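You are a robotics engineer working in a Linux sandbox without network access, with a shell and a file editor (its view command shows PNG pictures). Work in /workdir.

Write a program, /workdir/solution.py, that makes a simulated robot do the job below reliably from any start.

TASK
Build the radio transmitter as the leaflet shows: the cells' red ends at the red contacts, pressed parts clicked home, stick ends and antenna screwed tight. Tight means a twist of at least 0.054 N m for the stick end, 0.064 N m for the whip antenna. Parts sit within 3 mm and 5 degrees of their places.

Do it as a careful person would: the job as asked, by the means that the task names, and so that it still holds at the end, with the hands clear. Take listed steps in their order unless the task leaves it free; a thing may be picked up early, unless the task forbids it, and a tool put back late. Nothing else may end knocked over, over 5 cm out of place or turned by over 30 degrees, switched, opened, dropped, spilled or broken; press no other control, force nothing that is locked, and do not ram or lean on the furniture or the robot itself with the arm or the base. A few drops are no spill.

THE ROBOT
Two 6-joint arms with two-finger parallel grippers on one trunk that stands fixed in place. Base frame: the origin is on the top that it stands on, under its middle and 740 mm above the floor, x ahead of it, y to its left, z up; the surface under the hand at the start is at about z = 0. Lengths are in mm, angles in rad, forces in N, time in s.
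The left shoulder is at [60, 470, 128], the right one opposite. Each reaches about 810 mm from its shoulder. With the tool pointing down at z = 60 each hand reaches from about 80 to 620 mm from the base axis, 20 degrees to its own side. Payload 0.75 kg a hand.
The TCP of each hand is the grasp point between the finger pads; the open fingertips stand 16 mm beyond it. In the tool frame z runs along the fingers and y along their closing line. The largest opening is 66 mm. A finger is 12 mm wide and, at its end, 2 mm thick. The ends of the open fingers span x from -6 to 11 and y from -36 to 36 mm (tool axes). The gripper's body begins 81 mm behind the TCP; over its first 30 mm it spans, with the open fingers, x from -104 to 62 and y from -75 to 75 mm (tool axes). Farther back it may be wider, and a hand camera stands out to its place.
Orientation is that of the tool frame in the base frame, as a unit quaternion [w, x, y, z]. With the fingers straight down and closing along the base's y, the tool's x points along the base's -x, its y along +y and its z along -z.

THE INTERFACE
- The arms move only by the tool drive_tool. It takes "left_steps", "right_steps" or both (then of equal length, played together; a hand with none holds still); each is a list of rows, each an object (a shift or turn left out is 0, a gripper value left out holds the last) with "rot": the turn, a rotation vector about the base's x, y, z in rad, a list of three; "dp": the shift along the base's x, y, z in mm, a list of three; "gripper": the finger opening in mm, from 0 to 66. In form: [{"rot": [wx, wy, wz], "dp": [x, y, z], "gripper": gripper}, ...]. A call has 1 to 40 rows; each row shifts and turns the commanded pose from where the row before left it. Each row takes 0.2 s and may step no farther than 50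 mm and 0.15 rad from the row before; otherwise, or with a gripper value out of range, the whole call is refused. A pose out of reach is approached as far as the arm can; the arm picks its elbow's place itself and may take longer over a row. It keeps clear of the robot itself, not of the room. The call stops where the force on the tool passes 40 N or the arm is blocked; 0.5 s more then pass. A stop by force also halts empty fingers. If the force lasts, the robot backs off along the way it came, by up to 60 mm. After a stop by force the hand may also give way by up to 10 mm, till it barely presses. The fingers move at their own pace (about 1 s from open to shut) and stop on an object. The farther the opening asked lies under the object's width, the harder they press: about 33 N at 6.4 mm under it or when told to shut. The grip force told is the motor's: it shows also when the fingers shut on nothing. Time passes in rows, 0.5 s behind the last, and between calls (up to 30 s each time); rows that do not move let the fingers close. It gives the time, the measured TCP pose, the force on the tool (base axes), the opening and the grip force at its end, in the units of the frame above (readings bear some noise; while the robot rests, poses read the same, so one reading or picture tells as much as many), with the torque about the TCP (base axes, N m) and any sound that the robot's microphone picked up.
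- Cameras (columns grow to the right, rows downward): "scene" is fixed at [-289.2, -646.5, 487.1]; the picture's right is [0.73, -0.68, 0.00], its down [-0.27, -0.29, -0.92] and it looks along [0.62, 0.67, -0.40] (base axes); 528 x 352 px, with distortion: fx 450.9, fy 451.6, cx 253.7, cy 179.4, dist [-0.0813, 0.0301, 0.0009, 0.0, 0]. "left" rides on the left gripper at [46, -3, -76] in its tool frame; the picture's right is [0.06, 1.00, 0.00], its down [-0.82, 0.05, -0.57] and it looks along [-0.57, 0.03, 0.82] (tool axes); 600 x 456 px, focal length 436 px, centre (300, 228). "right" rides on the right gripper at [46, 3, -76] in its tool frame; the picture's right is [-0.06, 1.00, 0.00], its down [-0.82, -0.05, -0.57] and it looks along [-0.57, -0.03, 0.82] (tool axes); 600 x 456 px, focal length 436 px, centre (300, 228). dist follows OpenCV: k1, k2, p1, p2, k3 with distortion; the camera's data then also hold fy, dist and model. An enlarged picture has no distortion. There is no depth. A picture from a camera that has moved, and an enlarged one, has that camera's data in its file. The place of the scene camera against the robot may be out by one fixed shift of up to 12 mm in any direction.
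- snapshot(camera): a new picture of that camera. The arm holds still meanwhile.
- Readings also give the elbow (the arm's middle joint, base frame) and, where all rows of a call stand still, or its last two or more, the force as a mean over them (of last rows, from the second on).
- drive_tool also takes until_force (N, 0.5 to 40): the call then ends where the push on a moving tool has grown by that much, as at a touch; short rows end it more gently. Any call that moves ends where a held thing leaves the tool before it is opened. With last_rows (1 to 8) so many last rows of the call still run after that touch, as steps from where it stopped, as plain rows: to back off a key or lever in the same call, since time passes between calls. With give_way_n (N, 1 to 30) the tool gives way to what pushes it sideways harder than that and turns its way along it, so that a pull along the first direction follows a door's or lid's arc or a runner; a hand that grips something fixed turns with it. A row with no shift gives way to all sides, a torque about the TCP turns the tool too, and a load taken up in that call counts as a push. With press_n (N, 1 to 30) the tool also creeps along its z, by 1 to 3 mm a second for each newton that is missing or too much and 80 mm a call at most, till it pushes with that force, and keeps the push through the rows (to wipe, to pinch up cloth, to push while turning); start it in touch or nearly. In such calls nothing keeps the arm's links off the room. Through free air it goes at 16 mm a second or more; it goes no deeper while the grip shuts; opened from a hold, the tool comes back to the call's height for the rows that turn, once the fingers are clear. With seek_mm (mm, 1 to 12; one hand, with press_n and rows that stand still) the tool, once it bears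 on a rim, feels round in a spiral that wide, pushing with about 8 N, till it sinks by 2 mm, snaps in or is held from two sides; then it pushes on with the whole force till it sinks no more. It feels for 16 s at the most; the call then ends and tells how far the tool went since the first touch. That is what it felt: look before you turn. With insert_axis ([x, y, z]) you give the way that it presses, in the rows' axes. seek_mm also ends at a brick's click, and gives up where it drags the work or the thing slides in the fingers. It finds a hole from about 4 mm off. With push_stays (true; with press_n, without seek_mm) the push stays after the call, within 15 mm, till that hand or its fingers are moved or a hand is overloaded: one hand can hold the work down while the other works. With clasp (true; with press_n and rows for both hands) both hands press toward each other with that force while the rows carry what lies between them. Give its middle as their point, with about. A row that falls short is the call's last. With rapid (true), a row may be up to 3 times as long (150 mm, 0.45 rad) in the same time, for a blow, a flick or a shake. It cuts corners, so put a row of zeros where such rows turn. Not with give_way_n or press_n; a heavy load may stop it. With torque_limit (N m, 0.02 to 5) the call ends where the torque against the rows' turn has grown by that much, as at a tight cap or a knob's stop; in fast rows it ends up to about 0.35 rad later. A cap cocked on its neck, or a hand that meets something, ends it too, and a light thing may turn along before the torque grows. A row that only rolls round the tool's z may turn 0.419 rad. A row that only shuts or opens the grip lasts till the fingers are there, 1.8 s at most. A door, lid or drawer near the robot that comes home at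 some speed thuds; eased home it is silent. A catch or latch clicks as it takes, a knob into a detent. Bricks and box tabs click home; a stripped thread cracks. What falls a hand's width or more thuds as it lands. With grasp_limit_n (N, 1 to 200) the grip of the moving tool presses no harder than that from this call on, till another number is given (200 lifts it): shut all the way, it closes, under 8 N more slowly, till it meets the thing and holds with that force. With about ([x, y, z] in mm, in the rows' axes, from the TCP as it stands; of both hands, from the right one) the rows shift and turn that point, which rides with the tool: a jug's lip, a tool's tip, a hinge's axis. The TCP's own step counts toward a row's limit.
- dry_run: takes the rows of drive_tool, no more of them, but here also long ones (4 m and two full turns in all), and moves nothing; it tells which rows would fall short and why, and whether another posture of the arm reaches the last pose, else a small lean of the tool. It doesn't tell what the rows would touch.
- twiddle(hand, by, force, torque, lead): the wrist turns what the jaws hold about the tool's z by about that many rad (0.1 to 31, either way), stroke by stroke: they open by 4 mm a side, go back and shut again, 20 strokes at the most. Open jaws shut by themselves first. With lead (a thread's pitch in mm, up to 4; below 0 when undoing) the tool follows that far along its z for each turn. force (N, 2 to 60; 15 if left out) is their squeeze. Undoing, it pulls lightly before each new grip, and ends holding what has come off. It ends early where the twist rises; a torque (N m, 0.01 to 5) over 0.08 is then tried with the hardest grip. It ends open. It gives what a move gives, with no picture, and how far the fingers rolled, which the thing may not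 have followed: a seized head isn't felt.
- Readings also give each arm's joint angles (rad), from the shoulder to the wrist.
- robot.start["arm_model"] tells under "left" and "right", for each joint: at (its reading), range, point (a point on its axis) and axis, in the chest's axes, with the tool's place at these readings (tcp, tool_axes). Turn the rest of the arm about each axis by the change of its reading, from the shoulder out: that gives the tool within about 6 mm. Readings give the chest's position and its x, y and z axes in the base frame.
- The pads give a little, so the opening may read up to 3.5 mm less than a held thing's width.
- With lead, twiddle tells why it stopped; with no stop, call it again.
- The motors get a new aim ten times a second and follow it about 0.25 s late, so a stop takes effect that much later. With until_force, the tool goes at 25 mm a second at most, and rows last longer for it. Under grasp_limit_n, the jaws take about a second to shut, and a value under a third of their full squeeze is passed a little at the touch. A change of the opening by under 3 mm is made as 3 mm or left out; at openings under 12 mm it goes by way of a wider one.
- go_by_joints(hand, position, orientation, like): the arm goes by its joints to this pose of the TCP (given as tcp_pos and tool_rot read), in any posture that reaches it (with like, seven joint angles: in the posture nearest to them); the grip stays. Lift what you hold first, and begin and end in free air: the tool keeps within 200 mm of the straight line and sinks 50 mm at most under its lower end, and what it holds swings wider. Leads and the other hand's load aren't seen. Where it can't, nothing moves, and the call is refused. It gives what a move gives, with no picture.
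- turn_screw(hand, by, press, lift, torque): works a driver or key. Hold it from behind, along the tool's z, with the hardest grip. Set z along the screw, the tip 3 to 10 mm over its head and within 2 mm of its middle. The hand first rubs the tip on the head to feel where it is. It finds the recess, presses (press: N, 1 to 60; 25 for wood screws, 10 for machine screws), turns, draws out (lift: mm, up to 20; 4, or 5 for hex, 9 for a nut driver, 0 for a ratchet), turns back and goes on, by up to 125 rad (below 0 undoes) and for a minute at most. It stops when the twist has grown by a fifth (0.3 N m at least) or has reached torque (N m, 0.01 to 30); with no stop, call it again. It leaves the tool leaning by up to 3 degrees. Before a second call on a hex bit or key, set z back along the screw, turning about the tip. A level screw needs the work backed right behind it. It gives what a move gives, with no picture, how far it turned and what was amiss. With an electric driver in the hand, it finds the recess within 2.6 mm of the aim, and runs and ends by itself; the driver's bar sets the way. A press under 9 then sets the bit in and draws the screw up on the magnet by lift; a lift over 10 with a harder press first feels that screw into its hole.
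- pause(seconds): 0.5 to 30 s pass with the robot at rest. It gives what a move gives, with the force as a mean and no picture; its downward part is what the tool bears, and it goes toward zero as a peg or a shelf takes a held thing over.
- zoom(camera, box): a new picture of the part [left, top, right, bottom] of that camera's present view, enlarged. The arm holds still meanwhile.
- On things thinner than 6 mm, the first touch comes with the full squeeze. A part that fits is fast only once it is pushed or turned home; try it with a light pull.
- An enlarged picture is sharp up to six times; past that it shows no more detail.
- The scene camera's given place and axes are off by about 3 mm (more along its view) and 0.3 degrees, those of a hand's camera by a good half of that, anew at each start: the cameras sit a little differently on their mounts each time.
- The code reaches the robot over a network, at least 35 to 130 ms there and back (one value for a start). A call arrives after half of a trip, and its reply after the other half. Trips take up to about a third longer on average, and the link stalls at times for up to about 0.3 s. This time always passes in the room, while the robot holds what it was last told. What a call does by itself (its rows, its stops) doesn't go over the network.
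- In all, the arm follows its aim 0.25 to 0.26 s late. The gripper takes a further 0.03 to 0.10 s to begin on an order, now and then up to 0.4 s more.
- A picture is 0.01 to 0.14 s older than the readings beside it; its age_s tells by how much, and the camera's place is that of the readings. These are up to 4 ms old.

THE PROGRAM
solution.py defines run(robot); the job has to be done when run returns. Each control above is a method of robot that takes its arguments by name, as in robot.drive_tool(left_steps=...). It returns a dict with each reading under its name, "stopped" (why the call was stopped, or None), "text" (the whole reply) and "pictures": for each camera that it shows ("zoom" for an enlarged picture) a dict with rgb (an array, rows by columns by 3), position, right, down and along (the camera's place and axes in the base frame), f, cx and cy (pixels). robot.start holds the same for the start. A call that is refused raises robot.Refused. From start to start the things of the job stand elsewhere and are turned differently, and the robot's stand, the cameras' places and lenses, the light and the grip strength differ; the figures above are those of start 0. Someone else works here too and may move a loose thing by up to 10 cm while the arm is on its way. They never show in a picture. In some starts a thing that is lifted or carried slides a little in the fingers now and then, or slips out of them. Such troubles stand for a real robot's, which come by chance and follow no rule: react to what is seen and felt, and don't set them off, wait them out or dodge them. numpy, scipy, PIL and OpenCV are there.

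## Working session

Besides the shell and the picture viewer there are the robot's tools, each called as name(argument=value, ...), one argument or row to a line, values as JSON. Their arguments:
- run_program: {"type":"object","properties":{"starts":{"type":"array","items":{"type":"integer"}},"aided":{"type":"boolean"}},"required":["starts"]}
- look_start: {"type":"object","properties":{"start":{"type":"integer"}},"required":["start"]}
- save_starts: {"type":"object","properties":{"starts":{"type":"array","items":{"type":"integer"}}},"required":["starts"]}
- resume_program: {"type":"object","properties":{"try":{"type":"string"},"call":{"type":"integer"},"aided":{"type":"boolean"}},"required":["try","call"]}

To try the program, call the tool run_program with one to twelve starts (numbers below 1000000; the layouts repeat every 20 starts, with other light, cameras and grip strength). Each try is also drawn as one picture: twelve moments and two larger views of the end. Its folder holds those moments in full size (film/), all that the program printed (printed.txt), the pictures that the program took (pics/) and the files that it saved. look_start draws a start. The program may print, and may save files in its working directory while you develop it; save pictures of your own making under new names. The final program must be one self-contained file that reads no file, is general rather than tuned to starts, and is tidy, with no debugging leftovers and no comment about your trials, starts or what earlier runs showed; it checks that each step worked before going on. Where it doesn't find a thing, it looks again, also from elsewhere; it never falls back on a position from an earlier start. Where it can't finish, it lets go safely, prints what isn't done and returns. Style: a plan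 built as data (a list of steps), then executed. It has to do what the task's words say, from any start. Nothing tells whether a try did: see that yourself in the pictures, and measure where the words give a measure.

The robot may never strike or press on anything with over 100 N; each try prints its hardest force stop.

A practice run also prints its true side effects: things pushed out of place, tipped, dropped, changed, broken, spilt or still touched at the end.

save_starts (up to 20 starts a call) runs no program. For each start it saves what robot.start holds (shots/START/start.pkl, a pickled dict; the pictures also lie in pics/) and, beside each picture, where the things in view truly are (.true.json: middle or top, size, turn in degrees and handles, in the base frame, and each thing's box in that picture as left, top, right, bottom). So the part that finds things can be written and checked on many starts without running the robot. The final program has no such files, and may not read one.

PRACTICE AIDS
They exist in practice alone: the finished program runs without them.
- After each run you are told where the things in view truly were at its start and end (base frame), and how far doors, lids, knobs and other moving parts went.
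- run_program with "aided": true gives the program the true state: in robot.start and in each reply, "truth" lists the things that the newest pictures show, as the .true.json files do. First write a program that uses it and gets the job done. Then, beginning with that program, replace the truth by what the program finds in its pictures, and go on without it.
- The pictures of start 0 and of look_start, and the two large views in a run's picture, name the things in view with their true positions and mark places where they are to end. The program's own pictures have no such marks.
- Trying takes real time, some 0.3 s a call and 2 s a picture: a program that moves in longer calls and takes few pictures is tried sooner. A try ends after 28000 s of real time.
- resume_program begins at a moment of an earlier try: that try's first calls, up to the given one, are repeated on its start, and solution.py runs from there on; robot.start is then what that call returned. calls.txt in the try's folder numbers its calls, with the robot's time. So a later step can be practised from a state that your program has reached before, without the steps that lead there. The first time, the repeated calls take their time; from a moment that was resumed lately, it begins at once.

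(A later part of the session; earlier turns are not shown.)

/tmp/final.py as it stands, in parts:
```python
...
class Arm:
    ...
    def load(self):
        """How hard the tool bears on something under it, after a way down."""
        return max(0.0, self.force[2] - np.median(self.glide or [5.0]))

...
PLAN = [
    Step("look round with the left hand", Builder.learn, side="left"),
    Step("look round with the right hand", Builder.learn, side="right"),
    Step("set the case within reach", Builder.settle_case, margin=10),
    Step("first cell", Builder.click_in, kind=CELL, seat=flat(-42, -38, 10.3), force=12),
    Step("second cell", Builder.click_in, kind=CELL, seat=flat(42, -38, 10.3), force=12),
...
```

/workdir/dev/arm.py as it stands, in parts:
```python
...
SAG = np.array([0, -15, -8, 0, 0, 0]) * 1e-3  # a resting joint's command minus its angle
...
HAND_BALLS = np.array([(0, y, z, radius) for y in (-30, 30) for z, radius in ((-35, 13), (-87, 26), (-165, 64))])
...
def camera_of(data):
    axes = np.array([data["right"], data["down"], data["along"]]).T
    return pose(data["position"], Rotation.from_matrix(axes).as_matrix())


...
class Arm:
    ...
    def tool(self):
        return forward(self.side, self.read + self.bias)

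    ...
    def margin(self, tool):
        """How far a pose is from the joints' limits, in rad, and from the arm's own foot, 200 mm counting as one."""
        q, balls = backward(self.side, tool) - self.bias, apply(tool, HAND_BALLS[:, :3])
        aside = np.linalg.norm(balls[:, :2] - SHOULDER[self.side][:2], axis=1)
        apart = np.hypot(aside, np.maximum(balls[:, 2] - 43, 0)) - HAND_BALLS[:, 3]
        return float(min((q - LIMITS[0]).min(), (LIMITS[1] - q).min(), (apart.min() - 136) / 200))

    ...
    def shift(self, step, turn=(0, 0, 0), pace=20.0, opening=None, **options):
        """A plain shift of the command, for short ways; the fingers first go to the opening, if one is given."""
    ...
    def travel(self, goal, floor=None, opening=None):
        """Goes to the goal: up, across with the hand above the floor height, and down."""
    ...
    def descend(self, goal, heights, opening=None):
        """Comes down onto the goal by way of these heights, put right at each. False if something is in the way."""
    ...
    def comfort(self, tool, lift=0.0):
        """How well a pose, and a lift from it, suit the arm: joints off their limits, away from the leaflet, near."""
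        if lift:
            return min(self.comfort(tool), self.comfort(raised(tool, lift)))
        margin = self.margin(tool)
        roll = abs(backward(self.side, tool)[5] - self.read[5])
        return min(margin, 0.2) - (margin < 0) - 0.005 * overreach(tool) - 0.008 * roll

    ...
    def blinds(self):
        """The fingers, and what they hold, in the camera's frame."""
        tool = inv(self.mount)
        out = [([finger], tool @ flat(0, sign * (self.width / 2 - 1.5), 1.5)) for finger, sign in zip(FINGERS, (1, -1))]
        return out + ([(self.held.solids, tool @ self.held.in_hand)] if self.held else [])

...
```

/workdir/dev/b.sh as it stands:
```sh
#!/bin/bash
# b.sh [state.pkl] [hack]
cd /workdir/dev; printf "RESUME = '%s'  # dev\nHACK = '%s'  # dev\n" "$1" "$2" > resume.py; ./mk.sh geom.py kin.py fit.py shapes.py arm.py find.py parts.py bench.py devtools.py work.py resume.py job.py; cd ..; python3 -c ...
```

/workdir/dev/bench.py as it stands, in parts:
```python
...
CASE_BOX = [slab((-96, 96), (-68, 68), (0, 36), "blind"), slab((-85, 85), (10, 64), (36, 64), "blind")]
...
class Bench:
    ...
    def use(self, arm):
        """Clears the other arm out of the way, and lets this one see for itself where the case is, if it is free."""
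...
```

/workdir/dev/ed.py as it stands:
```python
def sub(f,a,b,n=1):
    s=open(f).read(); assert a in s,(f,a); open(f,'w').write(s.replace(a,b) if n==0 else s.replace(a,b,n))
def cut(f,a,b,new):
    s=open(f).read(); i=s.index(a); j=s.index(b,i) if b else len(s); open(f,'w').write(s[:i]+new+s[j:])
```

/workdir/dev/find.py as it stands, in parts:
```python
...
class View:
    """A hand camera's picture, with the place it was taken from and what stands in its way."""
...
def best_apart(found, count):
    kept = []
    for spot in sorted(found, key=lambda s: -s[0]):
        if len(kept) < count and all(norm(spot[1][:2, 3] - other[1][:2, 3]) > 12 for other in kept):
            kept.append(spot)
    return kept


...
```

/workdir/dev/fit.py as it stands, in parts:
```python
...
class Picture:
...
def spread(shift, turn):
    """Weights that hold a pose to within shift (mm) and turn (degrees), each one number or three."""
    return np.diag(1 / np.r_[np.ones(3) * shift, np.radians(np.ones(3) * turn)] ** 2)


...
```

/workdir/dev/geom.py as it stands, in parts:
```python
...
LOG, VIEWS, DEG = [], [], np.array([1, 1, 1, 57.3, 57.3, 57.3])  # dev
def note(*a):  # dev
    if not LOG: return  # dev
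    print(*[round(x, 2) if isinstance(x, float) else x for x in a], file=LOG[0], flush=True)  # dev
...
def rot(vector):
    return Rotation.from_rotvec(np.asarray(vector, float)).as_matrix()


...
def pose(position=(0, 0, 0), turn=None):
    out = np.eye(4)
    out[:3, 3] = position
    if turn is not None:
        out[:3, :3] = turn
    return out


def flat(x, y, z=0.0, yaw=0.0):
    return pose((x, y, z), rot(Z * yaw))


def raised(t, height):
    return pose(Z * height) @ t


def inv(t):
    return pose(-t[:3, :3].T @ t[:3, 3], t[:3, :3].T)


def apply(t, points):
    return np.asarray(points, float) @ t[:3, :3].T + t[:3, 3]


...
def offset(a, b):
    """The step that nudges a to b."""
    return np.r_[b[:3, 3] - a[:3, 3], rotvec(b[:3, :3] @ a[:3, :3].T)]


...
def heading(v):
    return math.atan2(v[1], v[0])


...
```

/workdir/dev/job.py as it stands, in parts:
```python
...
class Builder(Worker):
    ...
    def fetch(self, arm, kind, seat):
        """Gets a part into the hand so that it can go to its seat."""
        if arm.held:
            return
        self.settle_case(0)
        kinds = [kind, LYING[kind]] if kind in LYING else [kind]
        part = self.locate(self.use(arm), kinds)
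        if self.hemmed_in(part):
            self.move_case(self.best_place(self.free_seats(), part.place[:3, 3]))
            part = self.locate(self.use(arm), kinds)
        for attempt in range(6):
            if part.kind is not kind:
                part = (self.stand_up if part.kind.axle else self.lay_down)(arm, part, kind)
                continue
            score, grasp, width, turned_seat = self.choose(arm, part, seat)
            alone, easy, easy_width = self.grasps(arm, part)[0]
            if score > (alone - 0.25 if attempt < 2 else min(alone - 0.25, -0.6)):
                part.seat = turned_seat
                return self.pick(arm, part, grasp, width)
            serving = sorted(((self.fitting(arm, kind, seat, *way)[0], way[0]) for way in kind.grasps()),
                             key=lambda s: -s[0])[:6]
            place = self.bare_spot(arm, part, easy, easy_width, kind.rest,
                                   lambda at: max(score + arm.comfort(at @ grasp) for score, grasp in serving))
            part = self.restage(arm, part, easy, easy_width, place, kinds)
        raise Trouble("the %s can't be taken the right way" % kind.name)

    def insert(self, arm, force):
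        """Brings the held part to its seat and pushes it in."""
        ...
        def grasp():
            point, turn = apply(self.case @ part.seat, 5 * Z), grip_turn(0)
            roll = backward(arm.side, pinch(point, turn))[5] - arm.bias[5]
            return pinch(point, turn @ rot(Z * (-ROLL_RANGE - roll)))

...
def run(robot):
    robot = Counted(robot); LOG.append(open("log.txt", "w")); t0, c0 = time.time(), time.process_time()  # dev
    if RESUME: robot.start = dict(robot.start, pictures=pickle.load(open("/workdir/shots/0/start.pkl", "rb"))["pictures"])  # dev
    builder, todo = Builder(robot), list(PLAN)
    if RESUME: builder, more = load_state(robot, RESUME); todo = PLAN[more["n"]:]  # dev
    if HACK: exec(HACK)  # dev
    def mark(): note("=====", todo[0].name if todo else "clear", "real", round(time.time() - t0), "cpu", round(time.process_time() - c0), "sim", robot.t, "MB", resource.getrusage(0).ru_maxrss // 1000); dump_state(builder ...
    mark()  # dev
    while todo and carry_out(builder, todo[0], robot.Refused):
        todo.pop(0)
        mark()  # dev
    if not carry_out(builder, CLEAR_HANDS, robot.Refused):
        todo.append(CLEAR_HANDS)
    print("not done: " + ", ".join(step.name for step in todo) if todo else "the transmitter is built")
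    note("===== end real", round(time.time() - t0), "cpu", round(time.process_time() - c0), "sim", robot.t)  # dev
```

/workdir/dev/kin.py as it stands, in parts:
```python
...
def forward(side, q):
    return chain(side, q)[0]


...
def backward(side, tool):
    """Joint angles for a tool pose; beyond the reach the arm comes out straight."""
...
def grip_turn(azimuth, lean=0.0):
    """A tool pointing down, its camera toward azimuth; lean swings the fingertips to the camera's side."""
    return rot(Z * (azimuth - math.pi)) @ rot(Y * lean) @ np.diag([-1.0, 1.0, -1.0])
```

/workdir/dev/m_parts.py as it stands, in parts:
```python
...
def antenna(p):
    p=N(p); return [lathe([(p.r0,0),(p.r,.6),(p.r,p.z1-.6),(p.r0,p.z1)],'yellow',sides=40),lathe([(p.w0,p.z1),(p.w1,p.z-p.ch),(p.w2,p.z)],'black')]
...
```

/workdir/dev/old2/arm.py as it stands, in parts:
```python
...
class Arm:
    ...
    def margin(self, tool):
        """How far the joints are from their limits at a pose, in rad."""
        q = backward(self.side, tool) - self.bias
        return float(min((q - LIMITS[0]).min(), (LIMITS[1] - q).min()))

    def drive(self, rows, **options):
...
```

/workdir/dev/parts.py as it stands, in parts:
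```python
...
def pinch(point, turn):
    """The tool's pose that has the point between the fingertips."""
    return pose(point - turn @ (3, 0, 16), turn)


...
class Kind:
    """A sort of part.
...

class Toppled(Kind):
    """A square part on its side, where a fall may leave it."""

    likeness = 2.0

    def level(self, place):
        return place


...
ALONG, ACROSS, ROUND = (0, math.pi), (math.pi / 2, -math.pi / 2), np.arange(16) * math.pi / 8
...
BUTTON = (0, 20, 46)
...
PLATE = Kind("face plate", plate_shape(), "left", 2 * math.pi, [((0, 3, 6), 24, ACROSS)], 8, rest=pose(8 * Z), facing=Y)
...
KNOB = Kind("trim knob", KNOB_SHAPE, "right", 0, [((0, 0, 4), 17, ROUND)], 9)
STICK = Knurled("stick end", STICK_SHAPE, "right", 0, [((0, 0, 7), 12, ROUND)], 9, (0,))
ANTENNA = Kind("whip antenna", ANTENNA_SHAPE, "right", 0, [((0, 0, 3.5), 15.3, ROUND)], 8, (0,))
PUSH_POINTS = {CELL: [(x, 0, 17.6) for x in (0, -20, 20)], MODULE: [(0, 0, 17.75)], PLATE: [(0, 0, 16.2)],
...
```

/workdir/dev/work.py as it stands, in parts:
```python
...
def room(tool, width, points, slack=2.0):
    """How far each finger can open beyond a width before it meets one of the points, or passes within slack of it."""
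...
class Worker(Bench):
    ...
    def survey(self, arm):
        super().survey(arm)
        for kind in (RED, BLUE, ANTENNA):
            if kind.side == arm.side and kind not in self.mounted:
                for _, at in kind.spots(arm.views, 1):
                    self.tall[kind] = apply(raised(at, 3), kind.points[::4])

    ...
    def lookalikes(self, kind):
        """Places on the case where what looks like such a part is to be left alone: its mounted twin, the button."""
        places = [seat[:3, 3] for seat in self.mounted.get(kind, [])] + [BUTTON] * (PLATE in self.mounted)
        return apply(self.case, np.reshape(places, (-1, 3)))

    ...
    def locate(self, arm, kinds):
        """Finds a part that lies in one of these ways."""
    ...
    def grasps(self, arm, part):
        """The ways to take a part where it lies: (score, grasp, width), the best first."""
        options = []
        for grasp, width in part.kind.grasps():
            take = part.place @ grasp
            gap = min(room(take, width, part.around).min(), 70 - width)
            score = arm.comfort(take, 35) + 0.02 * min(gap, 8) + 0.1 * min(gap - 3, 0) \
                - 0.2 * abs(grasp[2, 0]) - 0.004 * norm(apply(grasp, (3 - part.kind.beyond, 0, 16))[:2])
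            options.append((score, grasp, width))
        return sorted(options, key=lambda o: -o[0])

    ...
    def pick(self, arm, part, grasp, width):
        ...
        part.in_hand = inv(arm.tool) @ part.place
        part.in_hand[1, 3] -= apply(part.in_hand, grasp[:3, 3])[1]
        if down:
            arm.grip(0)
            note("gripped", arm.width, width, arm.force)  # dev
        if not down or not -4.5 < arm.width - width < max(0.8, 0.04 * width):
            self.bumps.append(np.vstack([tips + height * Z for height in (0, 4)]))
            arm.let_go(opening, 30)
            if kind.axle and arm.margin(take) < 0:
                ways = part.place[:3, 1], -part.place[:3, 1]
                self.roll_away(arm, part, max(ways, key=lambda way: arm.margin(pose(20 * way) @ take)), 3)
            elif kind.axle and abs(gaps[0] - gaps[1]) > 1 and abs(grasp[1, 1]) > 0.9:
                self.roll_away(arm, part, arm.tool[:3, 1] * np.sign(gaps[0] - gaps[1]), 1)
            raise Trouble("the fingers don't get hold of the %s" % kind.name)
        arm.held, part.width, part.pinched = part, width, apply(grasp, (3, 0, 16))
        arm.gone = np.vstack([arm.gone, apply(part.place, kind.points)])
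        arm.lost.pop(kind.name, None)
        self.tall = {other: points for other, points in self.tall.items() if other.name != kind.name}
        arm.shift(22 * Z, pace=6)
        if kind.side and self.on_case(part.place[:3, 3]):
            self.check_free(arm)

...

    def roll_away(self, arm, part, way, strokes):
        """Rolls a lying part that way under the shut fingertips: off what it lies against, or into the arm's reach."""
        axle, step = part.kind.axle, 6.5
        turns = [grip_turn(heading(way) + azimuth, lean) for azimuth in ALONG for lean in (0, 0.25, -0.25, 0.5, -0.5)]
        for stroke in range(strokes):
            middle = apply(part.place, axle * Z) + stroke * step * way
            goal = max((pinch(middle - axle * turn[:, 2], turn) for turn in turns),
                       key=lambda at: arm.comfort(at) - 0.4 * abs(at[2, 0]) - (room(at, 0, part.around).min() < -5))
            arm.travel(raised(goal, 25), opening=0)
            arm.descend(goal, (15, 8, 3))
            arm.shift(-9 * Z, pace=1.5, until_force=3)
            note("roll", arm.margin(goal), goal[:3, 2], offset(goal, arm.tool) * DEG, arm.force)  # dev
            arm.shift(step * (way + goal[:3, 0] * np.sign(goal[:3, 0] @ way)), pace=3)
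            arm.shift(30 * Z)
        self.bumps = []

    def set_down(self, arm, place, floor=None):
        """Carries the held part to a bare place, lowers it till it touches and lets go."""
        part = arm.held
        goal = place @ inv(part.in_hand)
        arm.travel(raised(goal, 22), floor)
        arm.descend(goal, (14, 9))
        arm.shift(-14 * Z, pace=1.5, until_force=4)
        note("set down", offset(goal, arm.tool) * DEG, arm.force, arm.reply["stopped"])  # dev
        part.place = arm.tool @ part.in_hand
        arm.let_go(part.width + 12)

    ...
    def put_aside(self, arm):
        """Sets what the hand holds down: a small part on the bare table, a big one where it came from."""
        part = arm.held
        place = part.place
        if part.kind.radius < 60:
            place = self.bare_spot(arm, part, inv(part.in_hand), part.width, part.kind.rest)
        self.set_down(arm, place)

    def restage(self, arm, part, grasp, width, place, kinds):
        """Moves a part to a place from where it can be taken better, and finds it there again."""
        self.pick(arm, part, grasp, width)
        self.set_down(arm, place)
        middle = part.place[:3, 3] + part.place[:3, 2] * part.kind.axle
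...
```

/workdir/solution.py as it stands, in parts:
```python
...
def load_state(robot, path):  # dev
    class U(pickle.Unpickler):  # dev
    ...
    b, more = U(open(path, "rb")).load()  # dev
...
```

View /workdir/pics/a.png

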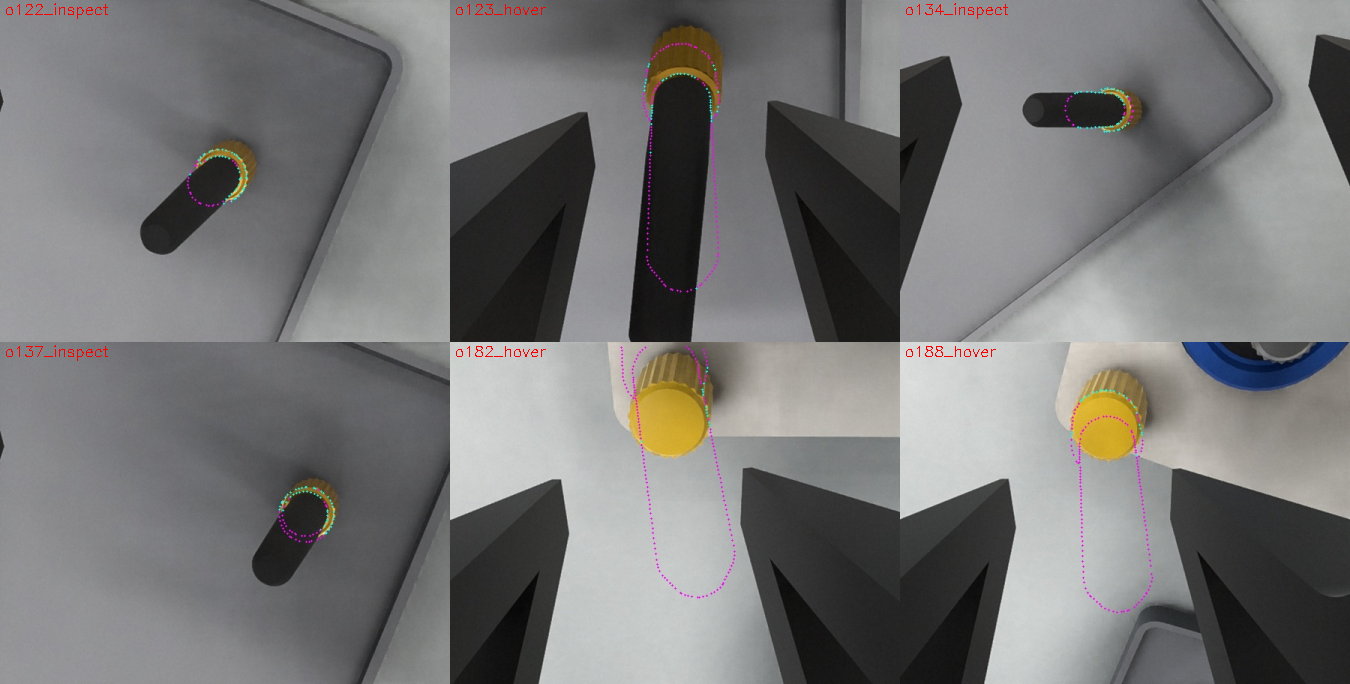

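```bash
cd /workdir/runs; grep -E "pick alone -(0\.[5-9]|[1-9])" 0[5-7]*/log.txt | cut -c1-140; echo; sed -n '/===== first trim knob/,/===== whip/p' 072_start179/log.txt | grep -E "=====|inspect|hover|pic|choose|spot|lean grasp|ends|gripped" | cut -c1-170 | grep -A1 -E "=====|inspect|hover|choose|spot|lean|ends" | grep -v "^--" | head -90
```

```text
052_start99/log.txt:choose -0.5 17 [-4.85 -4.85 18.76] [0.69 0.69 0.25] [-0.38 -0.92  0.  ] pick alone -0.51
058_start119/log.txt:choose -0.51 17 [-4.85 -4.85 18.76] [0.69 0.69 0.25] [-0.38 -0.92  0.  ] pick alone -0.51
065_start147/log.txt:choose -0.9 17 [-4.85 -4.85 18.76] [0.69 0.69 0.25] [ 0.38 -0.92  0.  ] pick alone -0.85
065_start149/log.txt:choose -0.54 17.7 [ 3. -0. 20.] [1. 0. 0.] [1. 0. 0.] pick alone -0.56
067_start159/log.txt:choose -0.55 17 [-2.63 -6.34 18.76] [0.37 0.9  0.25] [-0.92 -0.38  0.  ] pick alone -0.56
071_start169/log.txt:choose -1.07 17.7 [-7.05  0.   20.24] [-0.97  0.   -0.25] [1. 0. 0.] pick alone -1.0
071_start169/log.txt:choose -0.95 17.7 [-0.87 -0.   18.76] [0.97 0.   0.25] [1. 0. 0.] pick alone -0.93
072_start179/log.txt:choose -0.53 17 [-4.85 -4.85 18.76] [0.69 0.69 0.25] [-0.71 -0.71  0.  ] pick alone -0.54
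072_start179/log.txt:choose -0.63 15.3 [ 1.15 -2.77 19.5 ] [-0.38  0.92  0.  ] [-1.  0.  0.] pick alone -0.7
072_start179/log.txt:choose -0.54 15.3 [ 2.77  1.15 19.5 ] [-0.92 -0.38  0.  ] [0. 1. 0.] pick alone -0.61
072_start179/log.txt:choose -0.57 15.3 [ 0.  -3.  19.5] [-0.  1.  0.] [-0.92 -0.38  0.  ] pick alone -0.64
072_start179/log.txt:choose -0.51 15.3 [ 1.15 -2.77 19.5 ] [-0.38  0.92  0.  ] [-1.  0.  0.] pick alone -0.58
072_start184/log.txt:choose -1.18 17.7 [-3.  0. 20.] [-1.  0.  0.] [1. 0. 0.] pick alone -1.17
072_start184/log.txt:choose -1.18 17.7 [-3.  0. 20.] [-1.  0.  0.] [1. 0. 0.] pick alone -1.17
072_start184/log.txt:choose -1.18 17.7 [-3.  0. 20.] [-1.  0.  0.] [1. 0. 0.] pick alone -1.17
072_start184/log.txt:choose -1.18 17.7 [-3.  0. 20.] [-1.  0.  0.] [1. 0. 0.] pick alone -1.17
072_start184/log.txt:choose -1.18 17.7 [-3.  0. 20.] [-1.  0.  0.] [1. 0. 0.] pick alone -1.17

===== first trim knob real 510 cpu 31 sim 427.5 MB 328
inspect trim knob 0.0 [ 465.9  -352.19    3.  ] [0.82 0.4  0.43 0.01 0.83 0.79 0.3  0.4  0.05 0.78] 0.83 149 [ 467.97 -352.      5.34] [ 0.15  0.01 -2.62]
      pic 61
choose -0.53 17 [-4.85 -4.85 18.76] [0.69 0.69 0.25] [-0.71 -0.71  0.  ] pick alone -0.54
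hover [1.2  1.24] 0.56 133 [ 0.08  0.02  0.17 -0.04  0.1   0.27] [ 468.05 -351.98    5.51] [ 0.11  0.11 -2.35]
      pic 62
===== second trim knob real 572 cpu 34 sim 477.0 MB 328
inspect trim knob 8.5 [ 336.31 -302.61    3.  ] [0.15 0.81 0.13 0.14 0.72 0.07] 0.81 110 [ 338.07 -301.63    5.43] [-0.    0.01  0.36]
      pic 69
choose 0.32 17 [ 0.   -6.87 18.76] [-0.    0.97  0.25] [-0.38 -0.92  0.  ] pick alone 0.36
hover [7. 7.] 0.75 235 [-0.11  0.04  0.41 -0.17  0.03  4.21] [ 337.95 -301.59    5.84] [-0.17  0.05  4.57]
      pic 70
===== first stick end real 615 cpu 36 sim 511.2 MB 328
inspect stick end 6 [ 361.6  -193.41    3.  ] [ 0.86  0.01  0.44  0.47  0.87  0.8  -0.05  0.49  0.36  0.81] 0.87 100 [ 363.15 -193.81    3.  ] [  0.     0.   168.99]
      pic 77
ends 2 2 [ 363.5  -193.23    4.06] 168.99
lean grasp 14.93 -0.39
spot 0.68 [ 384. -432.    0.]
hover [7. 7.] 0.84 100 [-1.35 -0.65  0.    0.    0.   -0.1 ] [ 362.15 -193.88    4.06] [  0.     0.   168.89]
      pic 79
inspect stick end 6 [ 384.53 -432.29    0.  ] [0.83 0.17 0.52 0.41 0.81 0.77 0.11 0.43 0.39 0.75] 0.83 100 [ 383.43 -433.23    3.  ] [ 0.    0.   45.05]
      pic 80
ends 3 3 [ 383.54 -433.24    0.25] 45.05
lean grasp 16.0 0.18
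spot 0.77 [ 386.26 -426.54    9.85]
hover [7. 7.] 0.9 100 [ 0.   -0.56  0.    0.    0.    0.15] [ 383.55 -433.8     0.25] [ 0.   0.  45.2]
      pic 83
inspect stick end 0.0 [ 384.11 -431.86    0.  ] [ 0.67  0.03  0.04  0.05  0.73  0.61  0.01 -0.02 -0.01  0.69] 0.73 93 [ 383.48 -432.94    0.1 ] [   0.02   -0.   -113.75]
      pic 84
choose 0.41 12 [ 0. -3. 23.] [-0.  1.  0.] [-0.38  0.92  0.  ] pick alone 0.36
hover [7. 7.] 0.76 156 [-0.61  0.2  -1.24 -0.25 -0.32  0.35] [ 382.82 -432.89   -0.96] [   0.12   -0.51 -112.91]
      pic 86
===== second stick end real 837 cpu 43 sim 695.4 MB 328
inspect stick end 6 [ 340.6  -224.41    3.  ] [0.94 0.89 0.43 0.17 0.94 0.88 0.83 0.4  0.1  0.88] 0.94 100 [ 342.27 -224.71    3.  ] [ 0.    0.   34.65]
      pic 99
ends 3 3 [ 342.33 -224.68    6.08] 34.65
lean grasp 1.84 -0.01
spot 0.7 [ 384. -432.    0.]
hover [7. 7.] 0.57 100 [-0.49 -0.35  0.    0.    0.    0.75] [ 341.84 -225.03    6.08] [ 0.   0.  35.4]
      pic 102
inspect stick end 6 [ 384.68 -431.07    0.  ] [ 0.86  0.    0.48  0.02  0.83  0.8  -0.06  0.34  0.02  0.77] 0.86 100 [ 385.51 -430.29    3.  ] [  0.     0.   134.43]
      pic 103
ends -3 3 [ 385.22 -429.72    0.  ] 134.43
lean grasp 16.0 0.19
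spot 0.77 [ 386.26 -426.54    9.85]
hover [7. 7.] 0.73 100 [ 0.13 -1.27  0.    0.    0.    0.06] [ 385.36 -430.99    0.  ] [  0.     0.   -45.53]
      pic 106
inspect stick end 0.0 [ 384.17 -431.46    0.  ] [ 0.69  0.02  0.09  0.06  0.69  0.69  0.01  0.03 -0.    0.71] 0.71 99 [ 382.95 -433.22    0.68] [   0.96    0.58 -112.13]
      pic 107
choose 0.32 12 [ 0. -3. 23.] [-0.  1.  0.] [-0.71  0.71  0.  ] pick alone 0.36
hover [7. 7.] 0.72 147 [-0.06 -0.1  -0.7   0.06  0.05 -2.02] [ 383.01 -433.3    -0.31] [   0.97    0.65 -113.12]
      pic 109
===== whip antenna real 1065 cpu 51 sim 879.5 MB 328
```

```bash
cd /workdir/runs/072_start179; python3 - <<'EOF'
import json,glob,numpy as np,cv2
# pictures of the right hand that have the antenna's place in view, cropped round it
out=[]
for f in sorted(glob.glob('pics/*.json'), key=lambda s:int(s.split('/')[1].split('_')[0])):
    if 'true' in f or 'scene' in f or 'left' in f: continue
    d=json.load(open(f)); n=int(f.split('/')[1].split('_')[0])
    if n<480 or n>960: continue
    R=np.array([d['right'],d['down'],d['along']]); p=np.array(d['position'])
    im=cv2.imread(f.replace('.json','.png'))
    q=R@(np.array([425,-341,25.])-p)
    if q[2]<30: continue
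    u,v=d['f']*q[0]/q[2]+d['cx'],d['f']*q[1]/q[2]+d['cy']
    if -60<u<660 and -60<v<516:
        cv2.putText(im,str(n),(10,40),0,1.3,(0,0,255),2); out.append(cv2.resize(im,(330,250)))
print(len(out))
out=out[:16]
while len(out)%4: out.append(out[0]*0)
cv2.imwrite('/workdir/pics/a.png',np.vstack([np.hstack(out[i:i+4]) for i in range(0,len(out),4)]))
EOF
sed -n '/===== first trim knob/,/===== second trim/p' log.txt | cut -c1-150 | head -24
```

```text
18
===== first trim knob real 510 cpu 31 sim 427.5 MB 328
STATE 10 call 397
case? right 0.67 0.9 194 [254.54 -21.42   0.64] -179.2
candidates 0.0 [(np.float64(0.86), 0.0, array([ 466., -352.])), (np.float64(0.82), 0.0, array([ 338., -301.])), (np.float64(0.83), 8.5, array([ 336., 
inspect trim knob 0.0 [ 465.9  -352.19    3.  ] [0.82 0.4  0.43 0.01 0.83 0.79 0.3  0.4  0.05 0.78] 0.83 149 [ 467.97 -352.      5.34] [ 0.15  0.01 -2
      pic 61
   painted [0.98]
   holed -0.02
choose -0.53 17 [-4.85 -4.85 18.76] [0.69 0.69 0.25] [-0.71 -0.71  0.  ] pick alone -0.54
hover [1.2  1.24] 0.56 133 [ 0.08  0.02  0.17 -0.04  0.1   0.27] [ 468.05 -351.98    5.51] [ 0.11  0.11 -2.35]
      pic 62
   down 22 [ 0.29 -0.75 -0.44 -0.2   0.31 -0.08] [0.2 0.8 3.2] 0.7
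   down 13 [-0.17 -1.29 -0.62 -0.2   0.29 -0.25] [1.6 0.3 3.5] 1.0
   down 7 [ 0.96 -0.67 -0.11 -0.19  0.35 -0.39] [ 1.1 -0.2  3.1] 0.6
   down 3 [-0.24 -0.1   0.79 -0.23  0.29 -0.28] [ 1.1 -0.1  3.1] 0.6
   down 0 [ 0.29 -0.12  1.49 -0.2   0.14 -0.33] [-2.2 -1.1  9. ] 6.5
gripped 14.8 17 [-3.1 -2.6 10.4]
in hand 0.77 183 [-1.79  0.74 -0.46  0.39  0.61  0.9 ] [-0.19  0.69 20.82] 14.8
      pic 63
sight [0.78] 130 [ 0.84  0.39 -0.02  0.01  0.02 -0.03]
      pic 64
   down 29 [ 1.39 -0.97  0.3   0.04 -0.2   0.21] [ 0.2 -0.1  2.6] 0.0
   down 21 [ 0.34 -0.04 -0.16 -0.04 -0.19  0.11] [0.1 0.5 3. ] 0.0
   down 15 [ 0.55 -0.19  0.04 -0.07 -0.24 -0.03] [1.4 0.1 3.1] 0.0
```

View /workdir/pics/a.png

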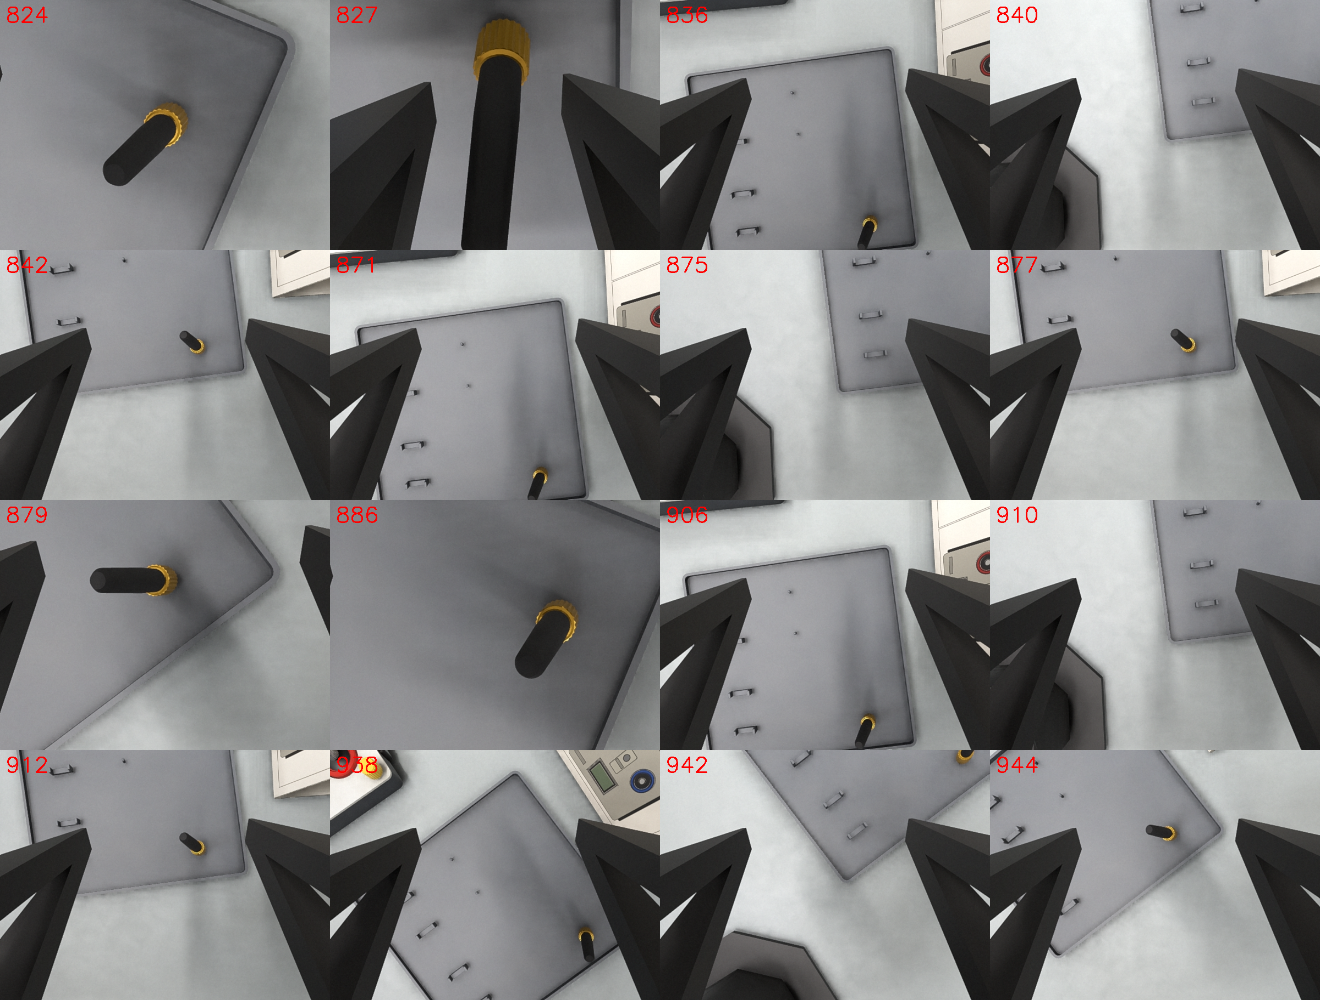

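```bash
cd /workdir/dev; mkdir -p old7; cp geom.py kin.py fit.py shapes.py arm.py find.py parts.py bench.py work.py job.py old7/; python3 - <<'EOF'
from ed import sub, cut
sub("arm.py", '''        q, balls = backward(self.side, tool) - self.bias, apply(tool, HAND_BALLS[:, :3])
''', '''        q = backward(self.side, tool) - self.bias
        balls = apply(forward(self.side, q + SAG), HAND_BALLS[:, :3])
''')
sub("work.py", '''            if kind.axle and arm.margin(take) < 0:
                ways = part.place[:3, 1], -part.place[:3, 1]
                self.roll_away(arm, part, max(ways, key=lambda way: arm.margin(pose(20 * way) @ take)), 3)
            elif kind.axle and abs(gaps[0] - gaps[1]) > 1 and abs(grasp[1, 1]) > 0.9:
                self.roll_away(arm, part, arm.tool[:3, 1] * np.sign(gaps[0] - gaps[1]), 1)
''', '''            if kind.axle and abs(gaps[0] - gaps[1]) > 1 and abs(grasp[1, 1]) > 0.9:
                self.draw(arm, part, arm.tool[:3, 1] * np.sign(gaps[0] - gaps[1]))
''')
cut("work.py", "    def roll_away(", "    def set_down(", '''    def draw(self, arm, part, way):
        """Rolls or slides a part some millimetres that way under the shut fingertips."""
        kind, touches = part.kind, []
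        for along, azimuth, lean in product((0, -0.7, 0.7)[:3 if kind.axle else 1], ALONG, (0, 0.25, -0.25, 0.45, 0.65)):
            turn = grip_turn(heading(way) + azimuth, lean)
            middle = apply(part.place, (along * kind.corners[:, 0].max(), 0, kind.height - kind.axle))
            at = pinch(middle - kind.axle * turn[:, 2], turn)
            touches.append((arm.comfort(at) + 3 * min(arm.margin(at), 0.04) - 0.4 * abs(lean) - 0.08 * abs(along)
                            - (room(at, 0, part.around).min() < -5), at))
        goal = max(touches, key=lambda t: t[0])[1]
        arm.travel(raised(goal, 25), opening=0)
        arm.descend(goal, (15, 8, 4))
        arm.shift(-10 * Z, pace=1.5, until_force=3)
        note("draw", arm.margin(goal), goal[:3, 2], offset(goal, arm.tool) * DEG, arm.force)  # dev
        edge = goal[:3, 0] * np.sign(goal[:3, 0] @ way)  # a round part rolls along the fingertips' edge, too
        arm.shift(6.5 * (way + (edge if kind.axle else way)), pace=3)
        note("   drawn", offset(goal, arm.tool) * DEG, arm.force)  # dev
        arm.shift(30 * Z)
        self.bumps = []

    def into_reach(self, arm, part, kinds):
        """Draws a part that no grasp reaches, as at the arm's own foot, to where one does."""
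        for _ in range(20):
            take = part.place @ self.grasps(arm, part)[0][1]
            ways = [flat(0, 0, 0, heading(part.place[:3, 0]) + turn)[:3, 0]
                    for turn in (ACROSS if part.kind.axle else ROUND)]
            better, way = max(((arm.margin(pose(20 * way) @ take), way) for way in ways), key=lambda w: w[0])
            if arm.margin(take) > min(0.0, better - 0.03):
                break
            self.draw(arm, part, way)
            part = self.find_again(arm, part, [part.kind] + [kind for kind in kinds if kind is not part.kind])
        return part

''')
sub("work.py", '''        self.set_down(arm, place)
        middle = part.place[:3, 3] + part.place[:3, 2] * part.kind.axle
''', '''        self.set_down(arm, place)
        return self.find_again(arm, part, kinds)

    def find_again(self, arm, part, kinds):
        middle = part.place[:3, 3] + part.place[:3, 2] * part.kind.axle
''')
sub("work.py", '''                - 0.2 * abs(grasp[2, 0]) - 0.004''', '''                - 0.2 * abs(grasp[2, 0]) - abs(take[2, 1]) \\
                - 0.004''')
sub("work.py", '''        """Places on the case where what looks like such a part is to be left alone: its mounted twin, the button."""
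        places = [seat[:3, 3] for seat in self.mounted.get(kind, [])] + [BUTTON] * (PLATE in self.mounted)
''', '''        """Places on the case where what looks like such a part is to be left alone: mounted parts, the button."""
        seats = self.mounted.get(KNOB if kind is ANTENNA else kind, [])
        places = [seat[:3, 3] for seat in seats] + [BUTTON] * (PLATE in self.mounted)
''')
sub("job.py", '''            part = self.locate(self.use(arm), kinds)
        for attempt in range(6):
''', '''            part = self.locate(self.use(arm), kinds)
        part = self.into_reach(arm, part, kinds)
        for attempt in range(6):
''')
sub("parts.py", '''class Toppled(Kind):
''', '''class Whip(Kind):
    """The standing antenna. It may lean on its peg, so its collar is looked for by itself, too."""

    def spots(self, views, count, level=0.0):
        collars = spots(views, self.solids[:1], pose(level * Z), 0, count)
        return best_apart(super().spots(views, count, level) + [(0.7 * score, at) for score, at in collars], count)

    def fit(self, view, guess, doubt, hold):
        found, collar = super().fit(view, guess, doubt, hold), pose(14 * Z)
        wanted, upright = 1.3 * found.count + 15, found.place
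        for turn in ROUND[::2] if found.share > 0.2 else []:
            aslant = upright @ collar @ pose(turn=rot(0.25 * rot(Z * turn)[:, 0])) @ inv(collar)
            other = super().fit(view, aslant, 7, spread((4, 4, 2), 10))
            if other.count > wanted and other.share > 0.6:
                found, wanted = other, other.count
        return found


class Toppled(Kind):
''')
sub("parts.py", '''ANTENNA = Kind(''', '''ANTENNA = Whip(''')
EOF
./b.sh; grep -n "first cell" -A3 ../runs/072_start184/log.txt | head -3; grep -n "" ../runs/072_start184/calls.txt | sed -n 108,135p | tr '\n' ' '
cat > r2.py <<'EOF'
import sys,json,glob,time; sys.path.insert(0,'/workdir')
from solution import *
import pickle
class R: pass
def view_of(arm,f):
    d=json.load(open(f)); d['rgb']=cv2.imread(f.replace('.json','.png'))[...,::-1].copy()
    v=View.__new__(View); v.picture=Picture(d); v.arm=arm; arm.read=backward(arm.side,camera_of(d)@inv(arm.read_mount)); arm.width=66; v.read=arm.read; v.blinds=arm.blinds(); v.data=d
    return v
r=R(); r.start=pickle.load(open('/workdir/shots/0/start.pkl','rb'))
b,_=load_state(r,'/workdir/runs/072_start179/state_14.pkl'); arm=b.right
P='/workdir/runs/072_start179/pics/'
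g=lambda n: glob.glob(P+'%d_*.json'%n)[0]
for n in (824,827,879,886):
    v=view_of(arm,g(n)); t=time.time()
    for _,at in ANTENNA.spots([v],2)+[(0,flat(428,-342,3))]:
        f=ANTENNA.fit(v,at,3.1,spread((6,6,3),(.5,.5,10))); print(n,round(_,2),at[:3,3].round(),round(f.share,2),f.count,f.place[:3,3].round(1),f.place[:3,2].round(2),round(time.time()-t,1))
for ns in ((836,840,842),(871,875,877),(906,910,912),(938,942,944)):
    vs=[view_of(arm,g(n)) for n in ns]
    for v in vs: v.blinds.append((CASE_BOX, inv(v.eye) @ b.case))
    print([(round(s,2),at[:2,3].round().tolist()) for s,at in ANTENNA.spots(vs,4)])
print('first surveys')
for d in sorted(glob.glob('/workdir/runs/072*'))+sorted(glob.glob('/workdir/runs/067*')):
    b,_=load_state(r,d+'/state_2.pkl')
    print(d[-3:],[(round(s,2),at[:2,3].round().tolist()) for s,at in Kind.spots(ANTENNA,b.right.views,2)],[(round(s,2),at[:2,3].round().tolist()) for s,at in ANTENNA.spots(b.right.views,3)])
EOF
python3 r2.py
```

```text
60:===== first cell real 157 cpu 10 sim 145.0 MB 286
61-STATE 3 call 109
62-case ease 0.15 [244.52  -1.38  -0.33] 178.94
108:108 145.0 s drive_tool 109:109 145.1 s snapshot 110:110 150.5 s drive_tool 111:111 150.5 s zoom 112:112 152.4 s drive_tool 113:113 153.5 s drive_tool 114:114 153.6 s zoom 115:115 155.4 s drive_tool 116:116 158.0 s drive_tool 117:117 158.1 s snapshot 118:118 160.5 s drive_tool 119:119 160.6 s snapshot 120:120 162.2 s drive_tool 121:121 162.2 s snapshot 122:122 163.8 s drive_tool 123:123 163.9 s snapshot 124:124 165.7 s drive_tool 125:125 165.8 s snapshot 126:126 167.6 s drive_tool 127:127 167.6 s snapshot 128:128 169.2 s drive_tool 129:129 169.3 s snapshot 130:130 175.0 s drive_tool 131:131 175.1 s zoom 132:132 176.9 s drive_tool 133:133 177.7 s drive_tool 134:134 178.7 s drive_tool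 135:135 181.7 s drive_tool 824 0.6 [ 426. -340.    3.] 0.97 78 [ 429.  -340.9    3.1] [-0.29  0.09  0.95] 0.2
824 0.43 [ 412. -336.    3.] 0.35 21 [ 410.9 -335.2    2.5] [-0. -0.  1.] 0.3
824 0 [ 428. -342.    3.] 0.98 79 [ 429.  -340.9    3.1] [-0.29  0.09  0.95] 0.4
827 0.59 [ 427. -340.    3.] 0.89 133 [ 427.9 -341.2    5.2] [-0.28  0.09  0.96] 0.2
827 0.44 [ 376. -333.    3.] 0.1 7 [ 376.6 -334.     2.8] [0. 0. 1.] 0.2
827 0 [ 428. -342.    3.] 0.91 137 [ 427.9 -341.2    5.2] [-0.28  0.09  0.96] 0.4
879 0.47 [ 425. -341.    3.] 0.97 66 [ 429.  -340.7    3.3] [-0.29  0.09  0.95] 0.1
879 0.4 [ 413. -336.    3.] 0.26 13 [ 410.8 -335.2    2.7] [ 0. -0.  1.] 0.2
879 0 [ 428. -342.    3.] 0.97 66 [ 429.  -340.7    3.3] [-0.29  0.09  0.95] 0.3
886 0.4 [ 425. -340.    3.] 0.92 69 [ 429.2 -341.3    3.1] [-0.28  0.09  0.95] 0.1
886 0.4 [ 413. -335.    3.] 0.25 13 [ 411.  -335.6    2.9] [-0.  0.  1.] 0.2
886 0 [ 428. -342.    3.] 0.19 11 [ 427.6 -340.6    3.4] [-0. -0.  1.] 0.2
[(0.52, [424.0, -342.0]), (0.39, [161.0, -332.0]), (0.38, [415.0, -322.0]), (0.38, [208.0, -115.0])]
[(0.47, [426.0, -342.0]), (0.39, [159.0, -328.0]), (0.37, [416.0, -322.0]), (0.37, [209.0, -115.0])]
[(0.46, [427.0, -339.0]), (0.39, [157.0, -330.0]), (0.38, [313.0, -189.0]), (0.38, [559.0, -175.0])]
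[(0.45, [427.0, -341.0]), (0.4, [393.0, -344.0]), (0.39, [187.0, -300.0]), (0.39, [414.0, -338.0])]
first surveys
175 [(0.65, [386.0, -325.0]), (0.56, [424.0, -292.0])] [(0.65, [386.0, -325.0]), (0.58, [424.0, -293.0]), (0.55, [309.0, -181.0])]
176 [(0.6, [425.0, -272.0]), (0.48, [269.0, -551.0])] [(0.6, [425.0, -272.0]), (0.59, [219.0, -236.0]), (0.58, [219.0, -102.0])]
177 [(0.67, [371.0, -328.0]), (0.47, [411.0, -292.0])] [(0.67, [371.0, -328.0]), (0.57, [264.0, -349.0]), (0.57, [410.0, -294.0])]
178 [(0.64, [386.0, -319.0]), (0.46, [323.0, -339.0])] [(0.64, [386.0, -319.0]), (0.57, [340.0, -336.0]), (0.55, [169.0, -357.0])]
179 [(0.62, [428.0, -341.0]), (0.57, [468.0, -352.0])] [(0.62, [428.0, -341.0]), (0.58, [465.0, -352.0]), (0.54, [339.0, -301.0])]
180 [(0.66, [403.0, -338.0]), (0.58, [443.0, -353.0])] [(0.66, [403.0, -338.0]), (0.6, [441.0, -352.0]), (0.59, [246.0, -256.0])]
181 [(0.66, [358.0, -335.0]), (0.49, [191.0, -299.0])] [(0.66, [358.0, -335.0]), (0.66, [426.0, -352.0]), (0.58, [271.0, -315.0])]
182 [(0.64, [364.0, -344.0]), (0.46, [493.0, 11.0])] [(0.64, [364.0, -344.0]), (0.63, [423.0, -425.0]), (0.61, [248.0, -338.0])]
183 [(0.67, [369.0, -330.0]), (0.45, [207.0, -151.0])] [(0.67, [369.0, -330.0]), (0.58, [295.0, -118.0]), (0.49, [206.0, -148.0])]
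184 [(0.63, [400.0, -282.0]), (0.42, [377.0, -125.0])] [(0.63, [400.0, -282.0]), (0.57, [427.0, -143.0]), (0.56, [293.0, -155.0])]
155 [(0.66, [384.0, -324.0]), (0.51, [422.0, -291.0])] [(0.66, [384.0, -324.0]), (0.58, [422.0, -292.0]), (0.54, [307.0, -182.0])]
156 [(0.62, [427.0, -273.0]), (0.44, [293.0, -210.0])] [(0.63, [219.0, -102.0]), (0.62, [427.0, -273.0]), (0.62, [220.0, -235.0])]
157 [(0.67, [371.0, -328.0]), (0.48, [411.0, -293.0])] [(0.67, [371.0, -328.0]), (0.59, [265.0, -350.0]), (0.58, [410.0, -295.0])]
158 [(0.64, [381.0, -315.0]), (0.46, [383.0, -303.0])] [(0.64, [381.0, -315.0]), (0.57, [329.0, -326.0]), (0.52, [230.0, -237.0])]
159 [(0.67, [427.0, -340.0]), (0.45, [224.0, -173.0])] [(0.67, [427.0, -340.0]), (0.58, [468.0, -352.0]), (0.56, [338.0, -301.0])]
160 [(0.65, [402.0, -338.0]), (0.57, [441.0, -351.0])] [(0.65, [402.0, -338.0]), (0.6, [245.0, -257.0]), (0.58, [440.0, -351.0])]
161 [(0.65, [358.0, -337.0]), (0.45, [426.0, -355.0])] [(0.65, [358.0, -337.0]), (0.64, [426.0, -355.0]), (0.56, [271.0, -317.0])]
162 [(0.66, [363.0, -344.0]), (0.45, [366.0, -249.0])] [(0.66, [363.0, -344.0]), (0.63, [421.0, -423.0]), (0.61, [248.0, -338.0])]
163 [(0.67, [369.0, -330.0]), (0.43, [208.0, -149.0])] [(0.67, [369.0, -330.0]), (0.6, [295.0, -116.0]), (0.48, [206.0, -148.0])]
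164 [(0.6, [402.0, -270.0]), (0.43, [135.0, -139.0])] [(0.6, [402.0, -270.0]), (0.59, [425.0, -144.0]), (0.56, [288.0, -154.0])]
```

```bash
cd /workdir/dev; python3 - <<'EOF'
from ed import sub, cut
sub("work.py", "for _, at in kind.spots(arm.views, 1):", "for _, at in spots(arm.views, kind.solids, kind.rest, kind.period, 1):")
sub("parts.py", "if found.share > 0.2 else []", "if found.share > 0.1 else []")
EOF
cat > hack2.py <<'EOF'
if robot.start["time"] > 800:
    builder.__dict__.update(load_state(robot, "/workdir/runs/072_start179/state_14.pkl")[0].__dict__); todo[:] = PLAN[14:]
else:
    builder.right.stale = True; todo[:] = PLAN[3:5]
EOF
./b.sh /workdir/runs/072_start184/state_3.pkl 'exec(open("/workdir/dev/hack2.py").read())'
```

```text
(no output)
```

resume_program(
  try="072_start184",
  call=114,
)

```text
start 184: the program ran to its end; ended at 744 s after 546 calls; force stops 0; side effects: none; picture: runs/073_start184/film.png
truly, at the start (base frame, mm): transmitter case middle [346.0, 99.0, 22.0], turned -88.0 degrees; red gimbal middle [377.0, -127.0, 28.0], turned 87.0 degrees; blue gimbal middle [402.0, -213.0, 28.0], turned -93.0 degrees; face plate middle [398.0, 345.0, 19.0], turned -86.0 degrees; screen middle [274.0, 374.0, 12.0], turned -119.0 degrees; radio module middle [290.0, 288.0, 14.0], turned -86.0 degrees; stick end middle [298.0, -106.0, 11.0], turned -2.0 degrees; trim knob middle [285.0, -162.0, 13.0], turned -40.0 degrees; round cell middle [144.0, -122.0, 9.0], turned -113.0 degrees; stick end middle [359.0, -200.0, 11.0], turned 85.0 degrees; trim knob middle [423.0, -153.0, 13.0], turned 73.0 degrees; round cell middle [222.0, -363.0, 9.0], turned -180.0 degrees; whip antenna middle [399.0, -279.0,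 40.0], turned -93.0 degrees; gimbal tray middle [333.0, -196.0, 8.0], turned -93.0 degrees; transmitter leaflet middle [620.0, 109.0, 133.0], turned -90.0 degrees; face plate tray middle [362.0, 343.0, 7.0], turned -86.0 degrees
truly, at the end (base frame, mm): transmitter case middle [245.0, -6.0, 22.0], turned 179.0 degrees; red gimbal middle [377.0, -127.0, 28.0], turned 87.0 degrees; blue gimbal middle [402.0, -213.0, 28.0], turned -93.0 degrees; face plate middle [398.0, 345.0, 19.0], turned -86.0 degrees; screen middle [274.0, 374.0, 12.0], turned -119.0 degrees; radio module middle [290.0, 288.0, 14.0], turned -86.0 degrees; stick end middle [298.0, -106.0, 11.0], turned -2.0 degrees; trim knob middle [285.0, -162.0, 13.0], turned -40.0 degrees; round cell middle [204.0, 33.0, 19.0], turned 178.0 degrees; stick end middle [359.0, -200.0, 11.0], turned 85.0 degrees; trim knob middle [423.0, -153.0, 13.0], turned 73.0 degrees; round cell middle [288.0, 31.0, 20.0], turned 178.0 degrees; whip antenna middle [399.0, -279.0, 40.0], turned -93.0 degrees; face plate tray middle [362.0, 343.0, 7.0], turned -86.0 degrees; gimbal tray middle [333.0, -196.0, 8.0], turned -93.0 degrees
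first cell: the right hand was held up on its way
first cell: the right hand was held up on its way
the transmitter is built
```

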